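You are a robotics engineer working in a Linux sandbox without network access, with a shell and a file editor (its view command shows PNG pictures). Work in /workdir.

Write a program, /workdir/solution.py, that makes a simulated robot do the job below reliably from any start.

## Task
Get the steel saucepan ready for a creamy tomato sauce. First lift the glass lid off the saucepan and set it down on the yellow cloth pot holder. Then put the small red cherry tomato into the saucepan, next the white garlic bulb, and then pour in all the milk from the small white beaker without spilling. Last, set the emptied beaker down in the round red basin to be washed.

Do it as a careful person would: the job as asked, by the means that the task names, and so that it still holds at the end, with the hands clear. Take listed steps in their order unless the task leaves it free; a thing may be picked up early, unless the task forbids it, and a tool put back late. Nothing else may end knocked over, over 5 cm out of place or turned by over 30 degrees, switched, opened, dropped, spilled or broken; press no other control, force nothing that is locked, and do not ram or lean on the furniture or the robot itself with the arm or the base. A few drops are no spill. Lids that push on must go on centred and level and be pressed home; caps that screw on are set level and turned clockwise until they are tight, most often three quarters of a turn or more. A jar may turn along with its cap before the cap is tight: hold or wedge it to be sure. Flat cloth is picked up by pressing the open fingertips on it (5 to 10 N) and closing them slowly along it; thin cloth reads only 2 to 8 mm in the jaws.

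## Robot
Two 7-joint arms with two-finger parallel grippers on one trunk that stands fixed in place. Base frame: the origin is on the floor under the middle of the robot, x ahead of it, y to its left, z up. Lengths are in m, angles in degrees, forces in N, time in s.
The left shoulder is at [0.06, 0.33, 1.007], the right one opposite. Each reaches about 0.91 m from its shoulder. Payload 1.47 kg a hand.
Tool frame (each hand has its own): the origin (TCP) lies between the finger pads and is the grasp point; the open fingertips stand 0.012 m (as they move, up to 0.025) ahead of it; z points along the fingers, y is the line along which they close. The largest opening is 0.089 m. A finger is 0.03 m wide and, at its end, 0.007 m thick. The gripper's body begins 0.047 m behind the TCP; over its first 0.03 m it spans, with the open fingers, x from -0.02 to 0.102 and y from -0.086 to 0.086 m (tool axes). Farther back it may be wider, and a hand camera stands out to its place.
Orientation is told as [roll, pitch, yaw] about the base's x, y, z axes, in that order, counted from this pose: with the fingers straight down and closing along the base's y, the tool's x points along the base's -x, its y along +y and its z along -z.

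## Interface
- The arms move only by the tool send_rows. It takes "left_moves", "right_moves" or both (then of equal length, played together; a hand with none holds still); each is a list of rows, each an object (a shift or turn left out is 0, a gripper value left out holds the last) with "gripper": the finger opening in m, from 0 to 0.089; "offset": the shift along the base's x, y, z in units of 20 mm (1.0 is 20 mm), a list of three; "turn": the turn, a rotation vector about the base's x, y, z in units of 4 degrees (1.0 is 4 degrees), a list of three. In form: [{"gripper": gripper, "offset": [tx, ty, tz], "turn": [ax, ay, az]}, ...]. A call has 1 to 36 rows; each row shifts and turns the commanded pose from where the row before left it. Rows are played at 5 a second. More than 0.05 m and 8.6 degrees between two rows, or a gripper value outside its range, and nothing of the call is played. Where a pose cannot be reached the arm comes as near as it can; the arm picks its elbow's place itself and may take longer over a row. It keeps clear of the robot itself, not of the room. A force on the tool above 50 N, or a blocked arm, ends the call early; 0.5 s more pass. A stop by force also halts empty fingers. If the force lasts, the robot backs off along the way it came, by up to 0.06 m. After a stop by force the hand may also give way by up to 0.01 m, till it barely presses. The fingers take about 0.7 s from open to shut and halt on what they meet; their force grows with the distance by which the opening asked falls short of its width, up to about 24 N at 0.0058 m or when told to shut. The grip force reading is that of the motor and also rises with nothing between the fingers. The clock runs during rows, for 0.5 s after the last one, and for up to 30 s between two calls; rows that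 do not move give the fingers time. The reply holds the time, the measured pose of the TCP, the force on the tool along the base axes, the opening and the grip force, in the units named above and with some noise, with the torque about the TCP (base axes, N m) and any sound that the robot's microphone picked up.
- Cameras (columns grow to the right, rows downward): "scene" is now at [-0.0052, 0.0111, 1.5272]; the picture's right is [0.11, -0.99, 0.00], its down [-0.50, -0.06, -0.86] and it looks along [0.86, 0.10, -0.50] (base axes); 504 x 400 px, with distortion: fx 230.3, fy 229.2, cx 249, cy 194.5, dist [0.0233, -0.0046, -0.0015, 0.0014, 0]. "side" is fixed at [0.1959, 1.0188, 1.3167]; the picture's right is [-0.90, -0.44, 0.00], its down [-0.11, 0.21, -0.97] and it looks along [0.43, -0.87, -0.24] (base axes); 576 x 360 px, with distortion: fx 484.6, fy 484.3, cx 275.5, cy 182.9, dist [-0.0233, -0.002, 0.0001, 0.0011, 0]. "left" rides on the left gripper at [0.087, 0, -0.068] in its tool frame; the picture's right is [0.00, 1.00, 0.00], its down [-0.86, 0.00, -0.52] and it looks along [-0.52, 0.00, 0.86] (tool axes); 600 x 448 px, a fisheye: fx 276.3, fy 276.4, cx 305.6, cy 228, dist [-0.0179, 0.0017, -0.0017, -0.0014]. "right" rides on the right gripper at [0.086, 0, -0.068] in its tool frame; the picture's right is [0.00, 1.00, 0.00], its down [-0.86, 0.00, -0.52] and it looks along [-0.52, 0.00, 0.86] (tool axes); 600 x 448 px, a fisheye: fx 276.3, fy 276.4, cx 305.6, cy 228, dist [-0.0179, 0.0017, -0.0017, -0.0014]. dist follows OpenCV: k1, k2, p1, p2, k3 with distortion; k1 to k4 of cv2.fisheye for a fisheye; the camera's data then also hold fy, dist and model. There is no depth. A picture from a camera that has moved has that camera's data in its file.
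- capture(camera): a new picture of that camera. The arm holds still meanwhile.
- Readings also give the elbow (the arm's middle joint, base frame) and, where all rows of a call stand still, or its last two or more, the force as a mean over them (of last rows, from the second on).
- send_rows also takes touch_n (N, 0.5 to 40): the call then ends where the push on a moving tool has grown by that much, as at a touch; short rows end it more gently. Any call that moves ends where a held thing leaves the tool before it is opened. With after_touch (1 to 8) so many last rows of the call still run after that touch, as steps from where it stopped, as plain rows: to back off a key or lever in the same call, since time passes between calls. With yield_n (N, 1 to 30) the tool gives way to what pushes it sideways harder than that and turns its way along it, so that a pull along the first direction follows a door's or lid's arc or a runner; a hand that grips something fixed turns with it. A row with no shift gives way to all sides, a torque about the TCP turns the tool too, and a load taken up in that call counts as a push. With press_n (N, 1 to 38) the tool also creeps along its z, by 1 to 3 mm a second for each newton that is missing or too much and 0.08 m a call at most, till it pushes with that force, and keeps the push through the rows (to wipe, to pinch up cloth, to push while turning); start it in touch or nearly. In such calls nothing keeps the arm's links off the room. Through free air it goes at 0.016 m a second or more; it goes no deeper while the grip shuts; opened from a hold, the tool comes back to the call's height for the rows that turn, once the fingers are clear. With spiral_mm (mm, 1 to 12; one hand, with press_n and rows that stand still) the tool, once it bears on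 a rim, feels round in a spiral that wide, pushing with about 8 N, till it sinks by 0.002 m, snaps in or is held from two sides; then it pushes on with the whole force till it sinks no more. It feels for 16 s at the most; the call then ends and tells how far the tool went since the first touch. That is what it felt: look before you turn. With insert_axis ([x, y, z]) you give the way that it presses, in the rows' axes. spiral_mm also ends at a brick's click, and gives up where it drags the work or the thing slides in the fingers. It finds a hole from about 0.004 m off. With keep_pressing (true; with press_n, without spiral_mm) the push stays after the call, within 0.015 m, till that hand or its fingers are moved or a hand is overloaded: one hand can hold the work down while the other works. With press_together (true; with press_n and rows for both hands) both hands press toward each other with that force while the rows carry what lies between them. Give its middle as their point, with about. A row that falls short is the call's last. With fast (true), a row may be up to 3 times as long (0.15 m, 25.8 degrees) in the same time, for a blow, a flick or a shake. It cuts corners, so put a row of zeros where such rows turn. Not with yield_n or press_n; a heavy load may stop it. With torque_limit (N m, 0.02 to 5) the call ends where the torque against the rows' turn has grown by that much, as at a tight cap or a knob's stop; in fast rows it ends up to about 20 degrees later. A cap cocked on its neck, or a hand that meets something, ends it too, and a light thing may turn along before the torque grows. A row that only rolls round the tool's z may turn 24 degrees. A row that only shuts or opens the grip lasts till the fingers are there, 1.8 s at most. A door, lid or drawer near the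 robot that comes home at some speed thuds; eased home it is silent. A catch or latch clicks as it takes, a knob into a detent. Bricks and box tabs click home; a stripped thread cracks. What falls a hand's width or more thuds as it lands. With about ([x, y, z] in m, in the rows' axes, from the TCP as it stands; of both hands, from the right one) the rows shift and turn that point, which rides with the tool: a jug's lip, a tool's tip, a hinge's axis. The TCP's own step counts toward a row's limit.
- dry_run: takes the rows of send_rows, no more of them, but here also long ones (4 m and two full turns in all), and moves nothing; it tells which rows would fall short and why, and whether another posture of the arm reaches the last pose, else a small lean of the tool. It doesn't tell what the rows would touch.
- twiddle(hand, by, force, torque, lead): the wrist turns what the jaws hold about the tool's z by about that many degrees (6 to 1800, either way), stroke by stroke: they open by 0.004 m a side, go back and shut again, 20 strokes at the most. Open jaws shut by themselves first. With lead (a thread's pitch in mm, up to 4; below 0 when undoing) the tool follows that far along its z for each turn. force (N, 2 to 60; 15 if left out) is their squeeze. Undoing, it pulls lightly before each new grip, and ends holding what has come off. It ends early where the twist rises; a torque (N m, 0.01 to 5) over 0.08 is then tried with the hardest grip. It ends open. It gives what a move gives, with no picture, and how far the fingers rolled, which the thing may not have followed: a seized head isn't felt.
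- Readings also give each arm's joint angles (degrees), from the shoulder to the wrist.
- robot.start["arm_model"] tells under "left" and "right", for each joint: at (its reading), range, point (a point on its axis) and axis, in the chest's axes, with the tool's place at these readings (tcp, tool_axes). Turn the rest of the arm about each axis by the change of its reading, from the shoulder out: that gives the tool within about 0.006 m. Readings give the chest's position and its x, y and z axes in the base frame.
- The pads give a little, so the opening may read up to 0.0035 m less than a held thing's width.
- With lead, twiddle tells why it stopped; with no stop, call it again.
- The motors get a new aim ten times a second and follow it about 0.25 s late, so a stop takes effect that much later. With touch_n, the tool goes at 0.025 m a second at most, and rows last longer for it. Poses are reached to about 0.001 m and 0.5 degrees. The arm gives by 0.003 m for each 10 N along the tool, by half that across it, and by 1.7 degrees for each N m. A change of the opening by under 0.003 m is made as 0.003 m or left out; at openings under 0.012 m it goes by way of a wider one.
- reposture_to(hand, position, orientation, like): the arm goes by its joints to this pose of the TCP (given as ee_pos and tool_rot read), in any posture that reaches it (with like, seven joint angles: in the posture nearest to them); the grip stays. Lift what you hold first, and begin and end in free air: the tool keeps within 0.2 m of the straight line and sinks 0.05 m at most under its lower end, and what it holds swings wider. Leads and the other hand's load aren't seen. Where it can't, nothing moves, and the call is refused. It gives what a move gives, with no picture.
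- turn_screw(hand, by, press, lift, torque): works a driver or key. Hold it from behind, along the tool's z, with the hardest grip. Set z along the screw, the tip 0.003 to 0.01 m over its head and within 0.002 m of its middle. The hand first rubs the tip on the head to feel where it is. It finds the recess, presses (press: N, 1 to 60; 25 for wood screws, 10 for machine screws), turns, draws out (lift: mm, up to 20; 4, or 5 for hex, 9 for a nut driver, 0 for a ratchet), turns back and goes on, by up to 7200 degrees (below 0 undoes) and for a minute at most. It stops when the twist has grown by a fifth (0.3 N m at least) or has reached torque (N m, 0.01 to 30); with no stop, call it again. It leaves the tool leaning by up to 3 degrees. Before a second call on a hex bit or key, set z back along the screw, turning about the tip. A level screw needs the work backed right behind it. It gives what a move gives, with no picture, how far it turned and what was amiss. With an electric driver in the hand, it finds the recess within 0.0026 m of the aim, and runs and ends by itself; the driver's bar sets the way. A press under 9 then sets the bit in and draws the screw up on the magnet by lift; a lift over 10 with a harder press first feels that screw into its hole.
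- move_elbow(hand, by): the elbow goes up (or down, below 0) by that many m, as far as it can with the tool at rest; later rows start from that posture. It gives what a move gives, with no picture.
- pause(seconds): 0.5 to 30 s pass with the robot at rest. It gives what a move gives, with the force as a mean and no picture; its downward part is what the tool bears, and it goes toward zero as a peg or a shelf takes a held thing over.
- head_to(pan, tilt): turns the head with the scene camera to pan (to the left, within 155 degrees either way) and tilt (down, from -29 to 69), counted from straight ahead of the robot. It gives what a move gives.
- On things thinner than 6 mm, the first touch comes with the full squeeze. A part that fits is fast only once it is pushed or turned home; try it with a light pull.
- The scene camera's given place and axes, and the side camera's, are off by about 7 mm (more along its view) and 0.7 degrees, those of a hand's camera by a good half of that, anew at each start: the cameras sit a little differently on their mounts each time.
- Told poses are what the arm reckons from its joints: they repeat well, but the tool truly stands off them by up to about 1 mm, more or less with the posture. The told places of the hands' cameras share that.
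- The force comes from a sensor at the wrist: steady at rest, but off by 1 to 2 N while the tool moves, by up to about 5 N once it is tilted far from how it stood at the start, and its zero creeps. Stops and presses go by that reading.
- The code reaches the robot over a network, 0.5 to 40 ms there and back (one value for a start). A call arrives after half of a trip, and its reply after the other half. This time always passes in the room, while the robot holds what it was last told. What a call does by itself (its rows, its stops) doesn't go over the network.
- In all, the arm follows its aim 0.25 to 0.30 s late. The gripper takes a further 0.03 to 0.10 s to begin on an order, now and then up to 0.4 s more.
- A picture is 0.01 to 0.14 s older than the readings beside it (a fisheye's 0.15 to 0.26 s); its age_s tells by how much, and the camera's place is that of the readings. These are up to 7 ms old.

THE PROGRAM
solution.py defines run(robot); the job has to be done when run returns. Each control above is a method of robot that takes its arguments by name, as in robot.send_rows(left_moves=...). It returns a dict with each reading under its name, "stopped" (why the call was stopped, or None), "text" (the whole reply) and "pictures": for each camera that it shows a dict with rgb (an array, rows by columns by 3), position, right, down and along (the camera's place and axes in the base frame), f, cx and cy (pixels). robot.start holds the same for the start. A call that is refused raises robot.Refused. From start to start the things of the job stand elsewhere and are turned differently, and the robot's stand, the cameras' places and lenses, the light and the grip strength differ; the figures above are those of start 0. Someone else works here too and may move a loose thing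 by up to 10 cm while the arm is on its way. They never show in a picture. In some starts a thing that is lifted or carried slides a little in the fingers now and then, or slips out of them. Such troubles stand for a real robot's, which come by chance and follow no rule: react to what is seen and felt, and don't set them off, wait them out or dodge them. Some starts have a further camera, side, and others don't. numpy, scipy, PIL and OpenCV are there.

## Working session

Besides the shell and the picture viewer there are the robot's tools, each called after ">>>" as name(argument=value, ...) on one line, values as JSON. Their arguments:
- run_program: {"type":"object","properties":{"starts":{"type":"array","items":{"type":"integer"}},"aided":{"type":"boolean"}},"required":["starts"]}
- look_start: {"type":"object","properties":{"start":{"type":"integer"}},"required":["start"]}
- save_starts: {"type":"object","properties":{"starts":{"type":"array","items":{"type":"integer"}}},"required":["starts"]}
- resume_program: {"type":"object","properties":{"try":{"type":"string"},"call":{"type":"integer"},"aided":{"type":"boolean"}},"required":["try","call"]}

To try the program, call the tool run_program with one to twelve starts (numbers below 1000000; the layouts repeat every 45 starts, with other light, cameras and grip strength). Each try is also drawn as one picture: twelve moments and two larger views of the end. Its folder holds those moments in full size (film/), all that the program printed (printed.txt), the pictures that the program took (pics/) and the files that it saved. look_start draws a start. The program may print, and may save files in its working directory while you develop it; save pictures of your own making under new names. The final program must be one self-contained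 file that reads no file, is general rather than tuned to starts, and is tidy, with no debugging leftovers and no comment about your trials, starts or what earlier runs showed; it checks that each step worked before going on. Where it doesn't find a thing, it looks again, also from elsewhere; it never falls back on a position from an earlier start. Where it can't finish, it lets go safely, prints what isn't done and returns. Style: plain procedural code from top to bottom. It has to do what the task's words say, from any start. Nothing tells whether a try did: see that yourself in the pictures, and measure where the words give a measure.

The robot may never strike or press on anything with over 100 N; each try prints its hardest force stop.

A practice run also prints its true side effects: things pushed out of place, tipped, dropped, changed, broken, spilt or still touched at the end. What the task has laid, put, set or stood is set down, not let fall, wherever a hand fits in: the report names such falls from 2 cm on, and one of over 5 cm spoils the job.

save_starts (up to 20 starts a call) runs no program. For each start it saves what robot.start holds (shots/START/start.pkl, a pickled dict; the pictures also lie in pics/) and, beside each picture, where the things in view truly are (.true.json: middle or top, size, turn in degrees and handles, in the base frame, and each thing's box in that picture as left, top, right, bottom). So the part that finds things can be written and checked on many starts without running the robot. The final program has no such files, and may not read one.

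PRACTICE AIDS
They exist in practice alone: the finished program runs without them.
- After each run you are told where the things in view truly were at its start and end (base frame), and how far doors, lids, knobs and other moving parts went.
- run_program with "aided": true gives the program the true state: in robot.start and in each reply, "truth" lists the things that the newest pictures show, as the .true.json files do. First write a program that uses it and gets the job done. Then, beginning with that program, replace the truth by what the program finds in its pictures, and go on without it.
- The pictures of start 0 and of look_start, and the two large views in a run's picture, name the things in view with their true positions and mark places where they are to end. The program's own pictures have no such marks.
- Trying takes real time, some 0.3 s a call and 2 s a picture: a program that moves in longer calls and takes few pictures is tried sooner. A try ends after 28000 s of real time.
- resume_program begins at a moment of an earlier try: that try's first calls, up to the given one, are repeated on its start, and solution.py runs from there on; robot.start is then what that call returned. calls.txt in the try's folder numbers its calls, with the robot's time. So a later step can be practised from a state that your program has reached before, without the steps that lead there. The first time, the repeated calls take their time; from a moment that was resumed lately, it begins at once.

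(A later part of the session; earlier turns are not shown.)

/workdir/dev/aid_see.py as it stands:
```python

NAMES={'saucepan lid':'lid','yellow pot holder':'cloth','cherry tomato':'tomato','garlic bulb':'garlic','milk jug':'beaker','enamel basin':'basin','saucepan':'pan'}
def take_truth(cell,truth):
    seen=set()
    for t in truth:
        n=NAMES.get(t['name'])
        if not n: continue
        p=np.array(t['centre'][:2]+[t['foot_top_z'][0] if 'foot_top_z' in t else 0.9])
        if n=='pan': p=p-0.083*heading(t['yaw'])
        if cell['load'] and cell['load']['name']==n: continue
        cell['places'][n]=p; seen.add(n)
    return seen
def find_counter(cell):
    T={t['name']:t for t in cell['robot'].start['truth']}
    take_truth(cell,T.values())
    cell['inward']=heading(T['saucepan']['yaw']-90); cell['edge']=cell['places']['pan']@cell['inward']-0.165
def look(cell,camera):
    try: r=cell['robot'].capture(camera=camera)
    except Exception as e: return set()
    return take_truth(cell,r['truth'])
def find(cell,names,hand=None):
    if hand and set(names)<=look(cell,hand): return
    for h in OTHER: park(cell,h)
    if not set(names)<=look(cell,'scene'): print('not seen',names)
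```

```bash
cd /workdir; ls dev; wc -l dev/p*.py; cat dev/build.sh; cat dev/p1_head.py dev/p2_arm.py
```

```text
aid_see.py
build.sh
cal.py
cam.py
crops.py
data.py
evalrep.py
evalsee.py
kin.py
log_tail.py
mont.py
p1_head.py
p2_arm.py
p3_see.py
p4_plan.py
p5_job.py
planbench.py
probe_lib.py
probe_station.py
replay.py
see_core.py
see_things.py
showfp.py
slides.py
tab.py
tl.py
   85 dev/p1_head.py
  325 dev/p2_arm.py
  268 dev/p3_see.py
  208 dev/p4_plan.py
  201 dev/p5_job.py
   51 dev/planbench.py
   58 dev/probe_lib.py
   15 dev/probe_station.py
 1211 total
#!/bin/bash
# build.sh [aid] [log]
cd /workdir; see=dev/p3_see.py; tail=""
for a in "$@"; do [ $a = aid ] && see=dev/aid_see.py; [ $a = log ] && tail=dev/log_tail.py; done
cat dev/p1_head.py dev/p2_arm.py $see dev/p4_plan.py dev/p5_job.py $tail > solution.py
python3 -m py_compile solution.py && wc -l solution.py
"""Get the saucepan ready: lid onto the pot holder, tomato and garlic into the pan,
milk poured in, beaker into the basin.

All that is known of the robot and the counter lives in one dict, `cell`. A place is
the middle of a thing's foot in the base frame; a pose is (TCP, tool axes as columns);
a route is a list of poses. Lengths are in m, angles in degrees unless said otherwise.
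"""
import functools
import itertools

import cv2
import numpy as np
from scipy.spatial.transform import Rotation

UP = np.array([0.0, 0.0, 1.0])
FINGERS_DOWN = np.diag([-1.0, 1.0, -1.0])
OTHER = {"left": "right", "right": "left"}
OPEN = 0.089

# The kitchen: the counter's height, thickness and depth, and the wall shelf above it.
COUNTER = 0.90
SLAB = 0.03
COUNTER_DEPTH = 0.60
SHELF_UNDERSIDE = 1.41
SHELF_SETBACK = 0.17

# Where the hands survey the counter from: (hand, distance to the left, distance in from the edge).
STATIONS = [("left", 0.13, -0.03), ("right", -0.2, -0.03), ("right", 0.0, -0.03), ("right", -0.4, 0.0),
            ("left", -0.05, 0.0), ("left", 0.35, 0.0), ("left", 0.15, 0.1), ("right", -0.15, 0.1)]

# The things of the job, each after those that it may stand on or be hidden by.
THINGS = ("basin", "pan", "cloth", "lid", "beaker", "tomato", "garlic")

# Round things as (radius, height) lines, and half the thickness of those lines.
BODY = {
    "pan": ([(0.080, 0.010), (0.082, 0.094), (0.087, 0.095)], 0.002),
    "basin": ([(0.075, 0.005), (0.128, 0.070)], 0.002),
    "beaker": ([(0.028, 0.002), (0.033, 0.070), (0.036, 0.083), (0.0, 0.083)], 0.002),
    "lid": ([(0.076, 0.005), (0.085, 0.012), (0.04, 0.027), (0.0, 0.031), (0.0, 0.054), (0.015, 0.054)], 0.005),
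    "garlic": ([(0.006, 0.022), (0.0, 0.029)], 0.022),
    "tomato": ([(0.001, 0.013), (0.0, 0.014)], 0.014),
}

# Circles (radius, height) that show as edges in a picture.
RIMS = {
    "pan": [(0.081, 0.090), (0.088, 0.093)],
    "basin": [(0.1315, 0.071)],
    "beaker": [(0.035, 0.085), (0.0408, 0.085)],
    "lid": [(0.079, 0.011), (0.0895, 0.011), (0.02, 0.054)],
}

# Height above the counter at which a thing comes to rest in or on another.
FLOOR = {"counter": 0.0, "pan": 0.003, "basin": 0.004, "cloth": 0.010}
LID_ON_PAN = 0.086
PAN_RIM = 0.097
BEAKER_RIM = (0.036, 0.085)
CLOTH = np.array([0.198, 0.1, 0.008])
FIRST_LIFT = 0.025
POUR_TILT = 110
POUR_POSES = 16
LAST_BIT = 0.012  # the end of each set-down, made by touch

# How each thing is held: the height gripped, its width there, the opening on the way in, how far
# the fingertips reach below that height, how far from the pads' lower edge it sits, the room kept
# under it in case it slides, and the tool pitches in order of liking.
GRIP = {
    "lid": dict(height=0.052, width=0.040, opening=0.075, drop=0.0145, edge=0.010, slack=0.012,
                pitches=(45, 38, 55, 31, 25)),
    "tomato": dict(height=0.013, width=0.028, opening=0.055, drop=0.011, edge=0.015, slack=0.0,
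                   pitches=(90, 83, 76)),
    "garlic": dict(height=0.022, width=0.056, opening=0.082, drop=0.011, edge=0.015, slack=0.0,
                   pitches=(83, 90, 76, 69)),
    "beaker": dict(height=0.052, width=0.073, opening=OPEN, drop=0.016, edge=0.015, slack=0.012,
                   pitches=(39, 35, 31, 27)),
}
FROM_THE_SIDE = ("lid", "beaker")


class Setback(Exception):
    """An attempt has failed, and another may be made."""


class Stuck(Exception):
    """A step of the job cannot be completed."""


# ---------------------------------------------------------------- the arms' geometry

def turn_matrix(vector):
    return cv2.Rodrigues(vector)[0]


def turn_between(a, b):
    """The rotation vector (radians) that takes axes a to axes b."""
    return cv2.Rodrigues(b @ a.T)[0].ravel()


def heading(azimuth):
    return np.array([np.cos(np.radians(azimuth)), np.sin(np.radians(azimuth)), 0.0 * azimuth])


def bearing(vector):
    return np.degrees(np.arctan2(vector[1], vector[0]))


def apart(a, b):
    """Distance of two places as seen from above."""
    return float(np.hypot(a[0] - b[0], a[1] - b[1]))


def aim(azimuth, pitch, roll=0.0):
    """Tool axes with the fingers pitched down by `pitch`; without roll the camera is on top."""
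    first, second, third = np.radians([azimuth, 90 + pitch, 180 + roll])
    return turn_matrix(first * UP) @ turn_matrix(np.array([0.0, second, 0.0])) @ turn_matrix(third * UP)


def read_arm(start, hand):
    told = start["arm_model"][hand]
    chest, axes = np.array(start["chest position"]), np.array(start["chest axes"])
    joint_axes = np.array(told["axis"]) @ axes
    return dict(at=np.radians(told["at"]), range=np.radians(told["range"]),
                points=chest + np.array(told["point"]) @ axes,
                axes=joint_axes / np.linalg.norm(joint_axes, axis=1, keepdims=True),
                tcp=chest + np.array(told["tcp"]) @ axes,
                tool=Rotation.from_matrix((np.array(told["tool_axes"]) @ axes).T).as_matrix())


def forward(arm, joints):
    """The tool's pose, and a point on and the direction of each joint's axis."""
    turn, shift, points, axes = np.eye(3), np.zeros(3), [], []
    for point, axis, angle in zip(arm["points"], arm["axes"], joints - arm["at"]):
        points.append(turn @ point + shift)
        axes.append(turn @ axis)
        turn = turn @ turn_matrix(axis * angle)
        shift = points[-1] - turn @ point
    return (turn @ arm["tcp"] + shift, turn @ arm["tool"]), np.array(points), np.array(axes)


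def inverse(arm, joints, pose):
    """Joint angles (radians) for a pose by the least motion from `joints`, or None."""
    for _ in range(25):
        (tcp, tool), points, axes = forward(arm, joints)
        error = np.concatenate([pose[0] - tcp, turn_between(tool, pose[1])])
        if np.abs(error).max() < 5e-4:
            return joints
        jacobian = np.vstack([np.cross(axes, tcp - points).T, axes.T])
        step = jacobian.T @ np.linalg.solve(jacobian @ jacobian.T + 1e-4 * np.eye(6), error)
        joints = joints + step * min(1.0, 0.4 / np.abs(step).max())
    return None


def within_stretch(arm, pose):
    """Whether the wrist, which circles the tool's axis, can be near enough to the shoulder."""
    shoulder = (arm["points"][0] - pose[0]) @ pose[1]
    return np.hypot(np.hypot(shoulder[0], shoulder[1]) - 0.076, shoulder[2] + 0.247) < 0.645


def posture(arm, pose):
    """The elbow-up posture for a pose, or None."""
    wrist = pose[0] - 0.25 * pose[1][:, 2] - arm["points"][0]
    swing = np.radians(bearing(wrist + 0.1 * (pose[0] - arm["points"][0]))) * arm["axes"][0][2]
    return inverse(arm, np.array([swing, 0.0, 0.0, 1.9, 0.0, 0.7, 0.0]), pose)


def blend(a, b, share):
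    """The pose that share of the way from pose a to pose b."""
    return a[0] + share * (b[0] - a[0]), turn_matrix(share * turn_between(a[1], b[1])) @ a[1]


def steps_between(a, b, metres, degrees):
    turn = np.degrees(np.linalg.norm(turn_between(a[1], b[1])))
    return int(np.ceil(max(np.linalg.norm(b[0] - a[0]) / metres, turn / degrees, 1)))


def shifted(pose, shift):
    return pose[0] + shift, pose[1]


def fingertips(opening):
    """How far ahead of the TCP the fingertips stand."""
    return np.interp(opening, [0.0, 0.03, 0.056, 0.075, OPEN], [0.025, 0.024, 0.021, 0.0165, 0.012])


def chain(corners, spacing):
    corners = np.array(corners, float)
    return np.vstack([np.linspace(a, b, int(np.linalg.norm(b - a) / spacing) + 2)
                      for a, b in zip(corners, corners[1:])])


def tool_balls(opening):
    """The gripper as balls (x, y, z, radius) in the tool frame."""
    tip, pad = fingertips(opening), opening / 2
    knuckle = [np.interp(opening, [0.03, 0.056, OPEN], v) for v in ([0.065, 0.075, 0.086], [-0.048, -0.055, -0.07])]
    finger = chain([(0.012, pad + 0.004, tip - 0.003, 0.003), (0.012, pad + 0.010, tip - 0.015, 0.003),
                    (0.012, pad + 0.014, tip - 0.045, 0.003), (0.005, knuckle[0] - 0.003, knuckle[1], 0.003),
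                    (0.005, 0.05, knuckle[1] - 0.04, 0.003)], 0.009)
    palm = chain([(0.017, 0.0, -0.055, 0.008), (0.017, 0.043, -0.055, 0.008), (0.022, 0.03, -0.15, 0.014)], 0.014)
    quarter = np.vstack([finger, palm])
    middle = chain([(0.095, 0, -0.08, 0.019), (0.02, 0, -0.13, 0.016), (0, 0, -0.17, 0.042), (0, 0, -0.26, 0.045)], 0.02)
    housing = chain([(-0.05, -0.008, -0.086, 0.009), (-0.05, -0.008, -0.114, 0.009),
                     (-0.05, 0.008, -0.114, 0.009), (-0.05, 0.008, -0.086, 0.009)], 0.01)
    return np.vstack([quarter * (x, y, 1, 1) for x in (1, -1) for y in (1, -1)] + [middle, housing])


def thing_balls(name, grip_point, grip_axes):
    """A held thing as balls in the tool frame; `grip_axes` are the tool's when it stood upright."""
    line, thickness = BODY[name]
    rings = [heading(angle) * radius + UP * (height - GRIP[name]["height"])
             for radius, height in chain(line, 0.015) for angle in np.linspace(0, 360, int(radius * 350) + 2)[1:]]
    return np.c_[np.array(rings) @ grip_axes + grip_point, np.full(len(rings), thickness)]


def placed(balls, pose):
    return np.column_stack([balls[:, :3] @ pose[1].T + pose[0], balls[:, 3]])


def link_balls(points, axes):
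    """The forearm and wrist as balls in the base frame."""
    forearm = points[3] + np.outer([0, 0.2, 0.4, 0.6, 0.8], points[5] - points[3])
    centres = np.vstack([forearm, points[5] + np.outer([-0.03, 0.03], axes[5]), points[6]])
    return np.column_stack([centres, np.full(len(centres), 0.048)])


def inset(cell, points):
    """How far in from the counter's front edge these points lie."""
    return np.asarray(points)[..., :3] @ cell["inward"] - cell["edge"]


def gap_to_things(cell, balls, skip=()):
    """The least distance between these balls and the things on the counter, up to 0.08."""
    least = 0.08
    for name, place in cell["places"].items():
        if name in skip or name not in BODY:
            continue
        line, thickness = np.array(BODY[name][0]), BODY[name][1]
        flat = np.hypot(balls[:, 0] - place[0], balls[:, 1] - place[1]) + 1j * (balls[:, 2] - place[2])
        near = np.maximum(flat.real - line[:, 0].max(), flat.imag - line[:, 1].max()) < least + thickness + balls[:, 3]
        if near.any():
            corners = line[:, :1] + 1j * line[:, 1:]
            offsets, sides = flat[near] - corners[:-1], np.diff(corners, axis=0)
            gaps = np.abs(offsets - np.clip((offsets / sides).real, 0, 1) * sides) - balls[near, 3]
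            least = min(least, gaps.min() - thickness)
    return least


def gap_to_room(cell, balls):
    """The least distance between these balls and the counter or the shelf."""
    depth, height = inset(cell, balls), balls[:, 2]
    to_counter = np.hypot(np.maximum(-depth, 0), np.maximum(height - COUNTER, 0))
    to_shelf = np.hypot(np.maximum(SHELF_SETBACK - depth, 0), np.maximum(SHELF_UNDERSIDE - height, 0))
    return (np.minimum(to_counter, to_shelf) - balls[:, 3]).min()


def crowding(gap):
    """The cost of a gap between the hand, or its load, and a thing."""
    return np.inf if gap < 0.002 else max(0, 0.022 - gap) / 0.005


def strain(cell, hand, joints, balls, skip=()):
    """The cost of a posture: zero with room to spare, infinite at a limit or a collision."""
    arm = cell["arms"][hand]
    if joints is None:
        return np.inf
    pose, points, axes = forward(arm, joints)
    links = link_balls(points, axes)
    to_limit = np.degrees(np.minimum(joints - arm["range"][:, 0], arm["range"][:, 1] - joints).min())
    bend = np.degrees(joints[3])
    link_gap = min(gap_to_room(cell, links), gap_to_things(cell, links, skip))
    if to_limit < 5 or bend < 40 or link_gap < 0.008:
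        return np.inf
    # Near a singular posture the arm trembles enough to slop the milk.
    steadiness = np.linalg.svd(np.hstack([np.cross(axes, pose[0] - points) / 0.3, axes]), compute_uv=False)[-1]
    return (max(0, 20 - to_limit) / 10 + max(0, 65 - bend) / 20 + max(0, 0.03 - link_gap) / 0.01
            + (max(0, 0.22 - steadiness) / 0.055) ** 2 + crowding(gap_to_things(cell, placed(balls, pose), skip)))


def rehearse(cell, hand, joints, route, balls, skip=(), limit=np.inf):
    """The worst strain along a route, from `joints` if given; infinite once it reaches `limit`."""
    arm = cell["arms"][hand]
    if crowding(gap_to_things(cell, placed(balls, route[-1]), skip)) >= limit:
        return np.inf
    if not all(within_stretch(arm, pose) for pose in route):
        return np.inf
    joints = posture(arm, route[0]) if joints is None else joints
    worst = strain(cell, hand, joints, balls, skip)
    if worst >= limit:
        return np.inf
    for a, b in zip([forward(arm, joints)[0]] + route, route):
        count = steps_between(a, b, 0.02, 10)
        for step in range(1, count + 1):
            joints = inverse(arm, joints, blend(a, b, step / count))
            worst = max(worst, strain(cell, hand, joints, balls, skip))
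            if worst >= limit:
                return np.inf
    return worst


# ---------------------------------------------------------------- moving the arms

def tool_pose(cell, hand):
    turn = Rotation.from_euler("xyz", cell["now"][hand + "_tool_rot"], degrees=True)
    return np.array(cell["now"][hand + "_ee_pos"]), turn.as_matrix() @ FINGERS_DOWN


def joint_angles(cell, hand):
    return np.radians(cell["now"][hand + "_joint angles"])


def width(cell, hand):
    return cell["now"][hand + "_width"]


def rows_through(poses):
    return [{"offset": ((b[0] - a[0]) / 0.02).tolist(), "turn": (np.degrees(turn_between(a[1], b[1])) / 4).tolist()}
            for a, b in zip(poses, poses[1:])]


def play(cell, hand, rows, **options):
    """Send rows; tell whether all of them were played."""
    for first in range(0, len(rows), 36):
        cell["now"] = cell["robot"].send_rows(**{hand + "_moves": rows[first:first + 36]}, **options)
        if cell["now"]["stopped"]:
            return False
    return True


def move(cell, hand, goal, pace=1.0, **options):
    """Go straight to a pose, easing in and out; tell whether the tool got there."""
    start = tool_pose(cell, hand)
    count = steps_between(start, goal, 0.022 * pace, 4.5 * pace) + 1
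    count = max(min(count, 36), steps_between(start, goal, 0.03, 5.3))
    shares = (1 - np.cos(np.linspace(0, np.pi, count + 1))) / 2
    played = play(cell, hand, rows_through([blend(start, goal, share) for share in shares]), **options)
    return played and steps_between(tool_pose(cell, hand), goal, 0.008, 4) == 1


def creep(cell, hand, shift, force):
    """Move slowly until the tool bears on something; tell whether it did."""
    count = int(np.ceil(np.linalg.norm(shift) / 0.0015))
    return not play(cell, hand, [{"offset": (shift / count / 0.02).tolist()}] * count, touch_n=force)


def set_opening(cell, hand, opening):
    """Bring the fingers to an opening in small steps."""
    count = int(abs(opening - width(cell, hand)) / 0.012) + 1
    values = np.linspace(width(cell, hand), opening, count + 1)[1:]
    play(cell, hand, [{"gripper": float(np.clip(value, 0, OPEN))} for value in values] + [{}] * 2)


def weigh(cell, hand):
    """The load on the hand in N, with the sensor's offset still in it."""
    cell["now"] = cell["robot"].pause(seconds=1.0)
    return -cell["now"][hand + "_force"][2]


def swing_is_free(cell, hand, start, end):
    balls = tool_balls(OPEN)
    for share in np.linspace(0, 1, 25)[2:]:
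        pose, points, axes = forward(cell["arms"][hand], start + share * (end - start))
        everything = np.vstack([placed(balls, pose), link_balls(points, axes)])
        if min(gap_to_room(cell, everything), gap_to_things(cell, everything)) < 0.008:
            return False
    return True


def swing_by_joints(cell, hand, end, pose=None):
    """Go to a posture in short legs, so that the arm keeps to the way that was checked."""
    start = joint_angles(cell, hand)
    legs = int(np.abs(end - start)[:6].max() / np.radians(50)) + 1
    for leg in range(1, legs + 1):
        joints = start + (end - start) * leg / legs
        tcp, tool = pose if pose and leg == legs else forward(cell["arms"][hand], joints)[0]
        angles = Rotation.from_matrix(tool @ FINGERS_DOWN).as_euler("xyz", degrees=True)
        cell["now"] = cell["robot"].reposture_to(hand=hand, position=tcp.tolist(), orientation=angles.tolist(),
                                                 like=np.degrees(joints).tolist())
        if cell["now"]["stopped"]:
            raise Stuck(f"the {hand} arm was stopped: {cell['now']['stopped']}")


def swing(cell, hand, pose):
    """Take the empty hand to a pose in the elbow-up posture, lifting it on the way if need be."""
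    arm = cell["arms"][hand]
    start, end = joint_angles(cell, hand), posture(arm, pose)
    for lift in (0.0, 0.1, 0.2, 0.35, 0.5):
        raised = np.array([0, lift, 0, 0, 0, 0, 0])
        way = [start, start - raised, end - raised, end] if lift else [start, end]
        if all(swing_is_free(cell, hand, a, b) for a, b in zip(way, way[1:])):
            for joints in way[1:-1]:
                swing_by_joints(cell, hand, joints)
            swing_by_joints(cell, hand, end, pose)
            return
    raise Stuck(f"the {hand} arm has no free way")


def park(cell, hand):
    """Fold the arm out to its own side, clear of the counter and of the head's view."""
    if hand in cell["parked"]:
        return
    azimuth = bearing(cell["inward"]) + (65 if hand == "left" else -65)
    shoulder = cell["arms"][hand]["points"][0]
    swing(cell, hand, (shoulder + 0.34 * heading(azimuth) + 0.17 * UP, aim(azimuth, 70)))
    cell["parked"].add(hand)


def bring(cell, hand, pose):
    """Park the other arm and bring this one out."""
    park(cell, OTHER[hand])
    cell["parked"].discard(hand)
    swing(cell, hand, pose)
```

```bash
cd /workdir; cat dev/p3_see.py
```

```text
# ---------------------------------------------------------------- reading pictures

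def project(view, points):
    """Where points of the base frame lie in a picture, as column + 1j * row."""
    axes = np.array([view["right"], view["down"], view["along"]], np.float32)
    x, y, z = np.moveaxis((points - view["position"]).astype(np.float32) @ axes.T, -1, 0)
    k, radius = np.float32(view["dist"]), np.hypot(x, y) + np.float32(1e-9)
    spread = np.arctan2(radius, z) if view["model"] == "fisheye" else np.minimum(radius / np.maximum(z, 1e-3), 2)
    scale = spread * (1 + spread ** 2 * (k[0] + k[1] * spread ** 2)) / radius
    return view["f"] * scale * x + view["cx"] + 1j * (view["fy"] * scale * y + view["cy"])


def view_of(picture):
    """A picture with the layers that the search reads.

    Brightness and colours are on a log scale, so that their steps do not depend on the light; "tint" tells
    white from the greenish counter. "edge" is complex: an edge's strength, and twice its direction. "clear"
    marks the usable pixels, and "enough" is the share of a shape that has to lie on them to count in full."""
    logs = np.log(cv2.GaussianBlur(picture["rgb"].astype(np.float32), (0, 0), 0.9) + 10)
    light = logs.mean(axis=2)
    red, blue = (cv2.GaussianBlur(logs[..., channel] - logs[..., 1], (0, 0), 1.0) for channel in (0, 2))
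    slopes = [cv2.Sobel(layer, cv2.CV_32F, 1, 0) + 1j * cv2.Sobel(layer, cv2.CV_32F, 0, 1)
              for layer in (light, red, blue)]
    edge = sum(slope ** 2 for slope in slopes) / (sum(abs(slope) ** 2 for slope in slopes) + 0.2 ** 2)
    rows, columns = light.shape
    clear = cv2.circle(np.zeros_like(light), (columns // 2, rows // 2), columns // 2 - 8, 1, -1)
    clear[[0, -1]] = 0
    return dict(picture, light=light, red=red, yellow=-blue, navy=blue - red, tint=red + blue,
                edge=edge, texture=abs(edge), clear=clear, enough=1.0)


def blank_out(view, points):
    """Leave the part of the picture that these points span out of account."""
    pixels = project(view, points)
    hull = cv2.convexHull(np.column_stack([pixels.real, pixels.imag]).astype(np.int32))
    cv2.fillConvexPoly(view["clear"], hull, 0)
    cv2.polylines(view["clear"], [hull], True, 0, 10)


def blank_out_hand(view, pose, opening):
    pad, tip = opening / 2, fingertips(opening)
    finger = (-0.015, 0.015), (pad, pad + 0.009), (tip, tip - 0.04)
    knuckle = (-0.015, 0.015), (pad - 0.005, pad + 0.03), (tip - 0.035, tip - 0.07)
    palm = (-0.02, 0.022), (0.0, 0.045), (-0.047, -0.07)
    for box, side in itertools.product((finger, knuckle, palm), (1, -1)):
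        blank_out(view, np.array(list(itertools.product(*box))) * (1, side, 1) @ pose[1].T + pose[0])


def blank_out_thing(view, name, foot):
    line, thickness = BODY[name]
    blank_out(view, np.vstack([circles(foot[None] + (height + rise) * UP, radius + thickness)[0]
                               for radius, height in line for rise in (-thickness / 2, thickness / 2)]))


def read(view, layer, pixels):
    rows = np.clip(pixels.imag + 0.5, 0, view[layer].shape[0] - 1).astype(np.int32)
    columns = np.clip(pixels.real + 0.5, 0, view[layer].shape[1] - 1).astype(np.int32)
    return view[layer][rows, columns]


def mean_in_view(view, values, clear):
    return (values * clear).mean(axis=-1) / np.maximum(clear.mean(axis=-1), view["enough"])


def edge_along(view, lines):
    """How well the picture's edges follow these lines: 1 all along, 0 by chance."""
    pixels = project(view, lines)
    middles, ways = (pixels[..., 1:] + pixels[..., :-1]) / 2, np.diff(pixels) + np.float32(1e-6)
    return mean_in_view(view, -(read(view, "edge", middles) * ways.conj() / ways).real, read(view, "clear", middles))


def step_across(view, layer, inner, outer, full):
    """How much higher a layer is at inner points than at the outer ones beside them: 1 from `full` on."""
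    inner, outer = project(view, inner), project(view, outer)
    steps = np.clip((read(view, layer, inner) - read(view, layer, outer)) / full, -1, 1)
    return mean_in_view(view, steps, read(view, "clear", inner) * read(view, "clear", outer))


def circles(centres, radius, count=24):
    return centres[:, None] + radius * heading(np.linspace(0, 360, count + 1)).T


def outlines(view, centres, radius):
    """The circles that balls around these centres show to the camera."""
    sight = centres - view["position"]
    across = np.cross(sight, view["down"])
    axes = np.stack([across, np.cross(sight, across)], axis=1)
    axes /= np.linalg.norm(axes, axis=2, keepdims=True)
    return centres[:, None] + circles(np.zeros((1, 3)), radius)[..., :2] @ axes


def lattice(*ranges):
    return np.stack(np.meshgrid(*ranges), axis=-1).reshape(-1, len(ranges))


def climb(score, points, step, axes):
    """(score, point) of the best point, searching ever more finely along these axes around the best of `points`."""
    around = lattice(*[(-1, 0, 1)] * len(axes)) @ axes
    for keep in (40, 15, 5, 2):
        step /= 2
        points = (points[np.argsort(-score(points))[:keep], None] + step * around).reshape(-1, points.shape[1])
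    scores = score(points)
    return scores.max(), points[scores.argmax()]


def rims_at(view, name, feet):
    return np.mean([edge_along(view, circles(feet + height * UP, radius, 40)) for radius, height in RIMS[name]], axis=0)


def likeness(view, name, feet):
    """How much the picture looks as if the thing stood at each of these places, up to 1."""
    def level_step(layer, height, inner, outer, full):
        return step_across(view, layer, circles(feet + height * UP, inner), circles(feet + height * UP, outer), full)

    if name == "cloth":
        border = chain(np.array([(-1, -1, 0), (-1, 1, 0), (1, 1, 0), (1, -1, 0), (-1, -1, 0)]) * CLOTH / 2, 0.05)
        turned = [border @ turn_matrix(np.radians(angle) * UP) for angle in range(0, 180, 10)]
        top = feet[:, None] + CLOTH[2] * UP
        return np.max([step_across(view, "yellow", top + 0.8 * line, top + 1.2 * line, 0.4) for line in turned], axis=0)
    if name == "tomato":
        inner, skin, outer = (outlines(view, feet + 0.013 * UP, radius) for radius in (0.01, 0.0148, 0.019))
        return 0.65 * step_across(view, "red", inner, outer, 0.45) + 0.35 * edge_along(view, skin)
    if name == "garlic":
        inner, skin, outer = (outlines(view, feet + 0.016 * UP, radius) for radius in (0.021, 0.027, 0.032))
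        core = project(view, outlines(view, feet + 0.022 * UP, 0.015))
        ribbed = np.minimum(1, read(view, "texture", core).mean(axis=-1) / 0.3)
        pale = (abs(read(view, "red", core)) + abs(read(view, "yellow", core)) < 0.8).mean(axis=-1)
        return ribbed * pale * (0.4 * step_across(view, "tint", inner, outer, 0.07) + 0.45 * edge_along(view, skin)
                                + 0.25 * step_across(view, "light", inner, outer, 0.2))
    if name == "basin":
        return 0.5 * rims_at(view, name, feet) + 0.5 * level_step("red", 0.07, 0.124, 0.139, 0.45)
    if name == "beaker":
        return 0.8 * rims_at(view, name, feet) + 0.2 * level_step("light", 0.085, 0.038, 0.03, 0.15)
    return 1.15 * rims_at(view, name, feet)


def camera_error(view, pose, opening):
    """(score, shift in the tool frame) of a hand's camera against its told place, from where the fingers show."""
    pad, tip = opening / 2, fingertips(opening)
    finger = chain([(0.015, pad + 0.007, tip - 0.015), (0.015, pad + 0.007, tip), (0.015, pad + 0.002, tip),
                    (0.014, pad, tip - 0.001), (-0.014, pad, tip - 0.001), (-0.014, pad, tip - 0.025)], 0.002)
    fingers = np.array([finger, finger * (1, -1, 1)])
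    return climb(lambda shifts: edge_along(view, (fingers - shifts[:, None, None]) @ pose[1].T + pose[0]).mean(axis=1),
                 lattice(*[np.linspace(-0.014, 0.014, 21)] * 3), 0.0014, np.eye(3))


# ---------------------------------------------------------------- finding things

def counter_edge(view):
    """(score, (azimuth in radians, distance)) of the line where the counter's slab meets the blue cabinets."""
    def score(lines):
        inward = heading(np.degrees(lines[:, 0])).T[:, None]
        points = lines[:, 1, None, None] * inward + np.linspace(-0.6, 0.6, 60)[:, None] * np.cross(UP, inward)
        points += UP * (COUNTER - SLAB)
        return (step_across(view, "navy", points - 0.015 * UP, points + 0.015 * UP, 0.35) + edge_along(view, points)) / 2

    return climb(score, lattice(np.arange(-1.5, 1.5, 0.02), np.arange(0.3, 0.9, 0.01)), 0.02, np.eye(2))


def find_counter(cell):
    """Find the counter's front edge with the head's camera, turning the head until it shows."""
    robot = cell["robot"]
    picture = robot.start["pictures"]["scene"]
    for pan in (0, 40, -40, 80, -80, None):
        score, (azimuth, cell["edge"]) = counter_edge(view_of(picture))
        if score > 0.35:
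            cell["inward"] = heading(np.degrees(azimuth))
            return
        if pan is not None:
            cell["now"] = robot.head_to(pan=pan, tilt=45)
            picture = robot.capture(camera="scene")["pictures"]["scene"]
    raise Stuck("the counter is not in sight")


def on_counter(cell, depth, side):
    """The points of the counter that lie so far in from its edge and so far to the left."""
    return (np.multiply.outer(cell["edge"] + depth, cell["inward"])
            + np.multiply.outer(side, np.cross(UP, cell["inward"])) + UP * COUNTER)


def possible_places(cell, view, name, anywhere):
    """Places in steep view where a thing may stand: near its last place, or anywhere on the counter."""
    step = 0.012 if name == "cloth" else 0.004
    if anywhere or name not in cell["places"]:
        feet = on_counter(cell, *lattice(np.arange(0, COUNTER_DEPTH, step), np.arange(-0.8, 0.8, step)).T)
    else:
        feet = cell["places"][name] * (1, 1, 0) + lattice(*[np.arange(-0.132, 0.133, step)] * 2, [COUNTER])
    for support in ("cloth", "basin", "pan"):
        if name in GRIP and support in cell["places"]:
            over = np.hypot(*(feet - cell["places"][support])[:, :2].T) < 0.08
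            feet[over, 2] = COUNTER + (LID_ON_PAN if (name, support) == ("lid", "pan") else FLOOR[support])
    sight = view["position"] - feet - UP * (RIMS[name][0][1] if name in RIMS else 0.0)
    depth = inset(cell, feet)
    steep = np.hypot(sight[:, 0], sight[:, 1]) < 1.15 * sight[:, 2]
    return feet[steep & (depth > 0) & (depth < (0.38 if name in GRIP else 0.48))], step


def search(cell, view, name, anywhere):
    """(score, place) of the best match for a thing. Where it was before, it may be half hidden and a poorer match."""
    def score(feet):
        stayed = np.hypot(*(feet - cell["places"].get(name, np.inf))[:, :2].T) < 0.015
        return likeness(dict(view, enough=np.where(stayed, 0.4, 0.8)), name, feet) + 0.15 * stayed

    feet, step = possible_places(cell, view, name, anywhere)
    return climb(score, feet, step, np.eye(3)[:2]) if len(feet) else (0.0, None)


def hand_view(cell, hand):
    """A new picture of a hand's camera, with the camera's place corrected."""
    view = view_of(cell["robot"].capture(camera=hand)["pictures"][hand])
    pose = tool_pose(cell, hand)
    if cell["cameras"][hand][0] < 0.75 and not cell["load"]:
        cell["cameras"][hand] = max(cell["cameras"][hand], camera_error(view, pose, width(cell, hand)),
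                                    key=lambda pair: pair[0])
    return dict(view, position=view["position"] + pose[1] @ cell["cameras"][hand][1])


def look(cell, hand, lost=(), view=None):
    """Update the places from a hand's camera, searching the whole counter for lost things; return the names seen.

    A place is kept if it stems from a better view and this one agrees with it."""
    view, pose, load, seen = view or hand_view(cell, hand), tool_pose(cell, hand), cell["load"], set()
    blank_out_hand(view, pose, width(cell, hand))
    if load and load["name"] != "lid":
        blank_out_thing(view, load["name"], foot_of(load, pose))
    for name in THINGS:
        if load and load["name"] == name:
            continue
        score, place = search(cell, view, name, name in lost)
        cell["doubts"][name] += 0.0002
        if score > 0.63:
            seen.add(name)
            sight = view["position"] - place
            doubt = 0.01 * np.linalg.norm(sight) ** 3 / sight[2] ** 2
            if doubt < cell["doubts"][name] or apart(place, cell["places"][name]) > 0.003 + 2 * doubt:
                cell["places"][name], cell["doubts"][name] = place, doubt
            if name in ("lid", "beaker"):
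                blank_out_thing(view, name, place)
    return seen


def held_beaker(view, foot):
    """(score, place) of the beaker in the fingers, which were thought to hold it at `foot`."""
    feet = foot + lattice(*[np.arange(-0.012, 0.0121, 0.002)] * 2, np.arange(-0.06, 0.0151, 0.002))
    return climb(functools.partial(rims_at, view, "beaker"), feet, 0.002, np.eye(3))


def survey(cell, names):
    """Look down on the counter from one point after another until these things are seen; return those that are not."""
    lost = set(names)
    for hand, side, depth in STATIONS:
        spot = on_counter(cell, depth, side) + 0.29 * UP
        pose = spot, aim((bearing(cell["inward"]) + outward(cell, hand, spot)) / 2, 50)
        if lost and rehearse(cell, hand, None, [pose], tool_balls(OPEN)) < 10:
            bring(cell, hand, pose)
            set_opening(cell, hand, OPEN)
            lost -= look(cell, hand, lost)
    return lost


def find(cell, names, hand=None):
    """Bring the places of these things up to date, first from where a hand is, then from elsewhere."""
    lost = set(names) - (look(cell, hand) if hand else set())
    for name in survey(cell, lost):
        hidden_in_pan = name in ("tomato", "garlic") and name in cell["places"] and lies_in(cell, name, "pan")
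        if not hidden_in_pan:
            raise Stuck(f"the {name} is nowhere to be seen")
```

```bash
cd /workdir; cat dev/p4_plan.py
```

```text
# ---------------------------------------------------------------- choosing hands, grips and routes

def cheapest(options, judge):
    """Of (cost, option) pairs, the cheapest once judge(option, limit) is added; (inf, None) if none will do."""
    best = np.inf, None
    for cost, option in sorted(options, key=lambda pair: pair[0]):
        if cost >= best[0] - 0.2:
            break
        cost += judge(option, best[0] - cost)
        if cost < best[0]:
            best = cost, option
    return best


def outward(cell, hand, place):
    return bearing(place - cell["arms"][hand]["points"][0])


def grip_point(name, pitch):
    """Where in the tool frame a thing is held, with the fingers as deep as its shape allows."""
    grip, angle = GRIP[name], np.radians(pitch)
    past = (grip["drop"] - grip["edge"] * np.cos(angle)) / np.sin(angle)
    return np.array([grip["edge"] - 0.015, 0.0, fingertips(grip["width"]) - past])


def holding_pose(name, place, point, axes):
    return place + UP * GRIP[name]["height"] - axes @ point, axes


def foot_of(load, pose):
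    return pose[0] + pose[1] @ load["point"] - UP * GRIP[load["name"]]["height"]


def tool_turns(cell, hand, place, pitch, side):
    """(cost, tool axes) for holding a thing at a place: with the wrist bent to one side, or from above if that is 0."""
    azimuth = outward(cell, hand, place)
    if side:
        return [(abs(turn - 30) / 40, aim(azimuth + side * turn, pitch)) for turn in range(-10, 101, 10)]
    return [(abs(roll) / 90, aim(azimuth, pitch, roll)) for roll in range(-120, 121, 15)
            if abs(np.sin(np.radians(roll))) * (90 - pitch) < 11]


def hover_over(cell, hand, pose):
    """The pose from which a hand looks at a grip and comes down to it."""
    pull = pose[1][:, 2] * (1, 1, 0) * 0.05 + heading(outward(cell, hand, pose[0])) * 0.035
    return pose[0] * (1, 1, 0) - pull + UP * max(pose[0][2] + 0.07, COUNTER + 0.16), pose[1]


def way_in(cell, hand, pose):
    return [hover_over(cell, hand, pose), shifted(pose, -0.05 * pose[1][:, 2]), pose]


def plan_pick(cell, name, place, hand, pitch, side):
    """(cost, route) for the open hand, from hovering down to the grip."""
    point, balls = grip_point(name, pitch), tool_balls(GRIP[name]["opening"])
    options = [(cost, way_in(cell, hand, holding_pose(name, place, point, axes)))
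               for cost, axes in tool_turns(cell, hand, place, pitch, side)]
    return cheapest(options, lambda route, limit: rehearse(
        cell, hand, None, route + [shifted(route[-1], FIRST_LIFT * UP), route[0]], balls, [name], limit))


def load_of(name, hand, pitch, side):
    """What is to be known of a thing held in this grip."""
    point, axes = grip_point(name, pitch), aim(0, pitch)
    balls = np.vstack([tool_balls(GRIP[name]["width"] + 0.008), thing_balls(name, point, axes)])
    return dict(name=name, hand=hand, pitch=pitch, side=side, point=point, upright=axes[2], balls=balls)


def travel_height(name):
    return COUNTER + 0.12 + GRIP[name]["slack"]


def plan_lift(cell, load, joints):
    """(cost, route) that raises a load to where it passes over the other things."""
    name, hand = load["name"], load["hand"]
    pose = forward(cell["arms"][hand], joints)[0]
    rise = max(0, travel_height(name) - foot_of(load, pose)[2]) * UP
    back = -heading(outward(cell, hand, pose[0]))
    options = [(pull / 0.05, [shifted(pose, rise + pull * back)]) for pull in (0.0, 0.025, 0.05, 0.075)]
    return cheapest(options, lambda route, limit: rehearse(cell, hand, joints, route, load["balls"], [name], limit))


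def spots_in(cell, hand, name, goal, place):
    """(cost, place) for the spots on or in a goal where a thing may be set down; the tomato leaves room for the garlic."""
    radii = {"cloth": (0.012,), "basin": (0.015, 0.03), "pan": (0.01, 0.02, 0.035, 0.045), "counter": ()}[goal]
    liked = 0.045 if (name, goal) == ("tomato", "pan") else 0.0
    azimuth = outward(cell, hand, place)
    shifts = [0 * UP] + [radius * heading(azimuth + turn) for radius in radii for turn in range(0, 360, 45)]
    return [(abs(np.linalg.norm(shift) - liked) / 0.012, (place + shift) * (1, 1, 0) + UP * (COUNTER + FLOOR[goal]))
            for shift in shifts]


def plan_place(cell, load, goal, place, joints=None):
    """(cost, route) to where the goal is in view past the load, on over it and nearly down; from `joints` if given."""
    name, hand, options = load["name"], load["hand"], []
    pitches = [load["pitch"]] if load["side"] else [90, 83, 76, 69, 62]
    skip = [name, "tomato"] if goal == "pan" else [name]
    for (cost, spot), pitch in itertools.product(spots_in(cell, hand, name, goal, place), pitches):
        for turn_cost, axes in tool_turns(cell, hand, spot, pitch, load["side"]):
            near = holding_pose(name, spot + UP * LAST_BIT, load["point"], axes)
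            above = holding_pose(name, spot + UP * (travel_height(name) - spot[2]), load["point"], axes)
            if within_stretch(cell["arms"][hand], above):
                tight = crowding(gap_to_things(cell, placed(load["balls"], shifted(near, -0.004 * UP)), skip))
                extra = turn_cost + abs(pitch - load["pitch"]) / 40 + 1.5 * tight
                if (name, goal) == ("garlic", "pan"):
                    extra += 15 * max(0, 1 - np.hypot(*((cell["places"]["tomato"] - spot) @ axes)[:2] / (0.05, 0.065)))
                route = [shifted(above, -0.08 * axes[:, 2] * (1, 1, 0)), above, near]
                options.append((cost + extra, (tight, route)))

    def judge(option, limit):
        tight, route = option
        return max(0, rehearse(cell, hand, joints, route, load["balls"], skip, limit + tight) - tight)

    cost, option = cheapest(options, judge)
    return cost, option and option[1]


def pouring_pose(cell, load, balls, axes, offset):
    """The lowest pose with these axes in which the beaker's lip is over the pan, `offset` from its middle."""
    mouth = axes @ load["upright"]
    downhill = mouth * mouth[2] - UP
    rim_middle = axes @ load["point"] + mouth * (BEAKER_RIM[1] - GRIP["beaker"]["height"])
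    lip = rim_middle + BEAKER_RIM[0] * downhill / np.linalg.norm(downhill)
    flow = mouth * (1, 1, 0) / np.hypot(mouth[0], mouth[1])
    pose = cell["places"]["pan"] - 0.008 * flow + offset + UP * (PAN_RIM + 0.012) - lip, axes
    while (gap := gap_to_things(cell, placed(balls, pose), ["beaker"])) < 0.02:
        pose = shifted(pose, (0.022 - gap) * UP)
    return pose


def plan_pour(cell, load, joints=None):
    """(cost, route) from upright beside the pan, with the pan in view, through the roll that turns the mouth down."""
    pan, hand = cell["places"]["pan"], load["hand"]
    pitches = load["pitch"], min(load["pitch"], 64 - load["pitch"])
    sines, cosines = np.sin(np.radians(pitches)), np.cos(np.radians(pitches))
    full_roll = np.degrees(np.arccos((np.cos(np.radians(POUR_TILT)) - sines.prod()) / cosines.prod()))
    slid = load["point"] - GRIP["beaker"]["slack"] * load["upright"]
    balls = np.vstack([load["balls"], thing_balls("beaker", slid, aim(0, load["pitch"]))])
    options = [(abs(turn - 30) / 40 + short / 0.015, (outward(cell, hand, pan) + load["side"] * turn, sense, short))
               for turn in range(0, 91, 15) for sense in (1, -1) for short in (0.0, 0.015, 0.03)]

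    def route_for(way, sense, short):
        poses = [pouring_pose(cell, load, balls, aim(way, pitch, sense * roll), -short * heading(way))
                 for pitch, roll in zip(np.linspace(*pitches, POUR_POSES), np.linspace(10, full_roll, POUR_POSES))]
        beside = pan * (1, 1, 0) - 0.06 * heading(way) + 0.085 * heading(way + 90 * sense) + travel_height("beaker") * UP
        return [holding_pose("beaker", beside, load["point"], aim(way, load["pitch"]))] + poses

    cost, option = cheapest(options, lambda option, limit: rehearse(
        cell, hand, joints, route_for(*option), load["balls"], ["beaker"], limit))
    return cost, option and route_for(*option)


def free_spots(cell, name):
    """(cost, place) for bare spots of the counter among the other things."""
    along, spots = np.cross(UP, cell["inward"]), []
    sides = [place @ along for place in cell["places"].values()]
    body = thing_balls(name, UP * GRIP[name]["height"], np.eye(3))
    for depth, side in itertools.product(np.arange(0.045, 0.3, 0.02), np.arange(min(sides), max(sides), 0.02)):
        spot = (cell["edge"] + depth) * cell["inward"] + side * along + UP * COUNTER
        room = gap_to_things(cell, placed(body, (spot, np.eye(3))), [name])
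        covered = any(apart(spot, cell["places"][other]) < 0.135 for other in ("cloth", "basin", "pan"))
        if room > 0.02 and not covered and inset(cell, body[:, :3] + spot).min() > 0.012:
            spots.append((max(0, 0.07 - room) / 0.012 + max(0, 0.1 - depth) / 0.025, spot))
    return spots


def stretch(cell, hand, place):
    """The cost of a place far from a hand's shoulder."""
    return max(0, apart(place, cell["arms"][hand]["points"][0]) - 0.64) / 0.03


def plan_transfer(cell, name, goal):
    """(grip, None) for taking a thing to its goal, or (grip, spot) for leaving it where it can be taken on from.

    A grip is (hand, pitch, side)."""
    grips = [(0.4 * rank, (hand, pitch, side)) for hand in OTHER for rank, pitch in enumerate(GRIP[name]["pitches"])
             for side in ((1, -1) if name in FROM_THE_SIDE else (0,))]
    here = cell["places"][name]

    @functools.cache
    def finishing(grip):
        load = load_of(name, *grip)
        cost = plan_place(cell, load, goal, cell["places"][goal])[0]
        return min(cost, 15) + plan_pour(cell, load)[0] if name == "beaker" and not cell["poured"] else cost

    def best_grip(start, then):
        def judge(grip, limit):
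            cost = plan_pick(cell, name, start, *grip)[0]
            return cost + then(grip) if cost < limit else np.inf
        return cheapest(grips, judge)

    def first_leg(spot):
        return best_grip(here, lambda grip: plan_place(cell, load_of(name, *grip), "counter", spot)[0])

    def both_legs(spot, limit):
        cost = best_grip(spot, finishing)[0]
        return cost + first_leg(spot)[0] if cost < limit else np.inf

    cost, grip = best_grip(here, finishing)
    if cost > 11:
        spots = [(price + sum(stretch(cell, hand, spot) for hand in OTHER), spot) for price, spot in free_spots(cell, name)]
        relay_cost, spot = cheapest(sorted(spots, key=lambda pair: pair[0])[:12], both_legs)
        if relay_cost + 4 < cost:
            return first_leg(spot)[1], spot
    if grip is None:
        raise Stuck(f"no hand can take the {name} to the {goal}")
    return grip, None
```

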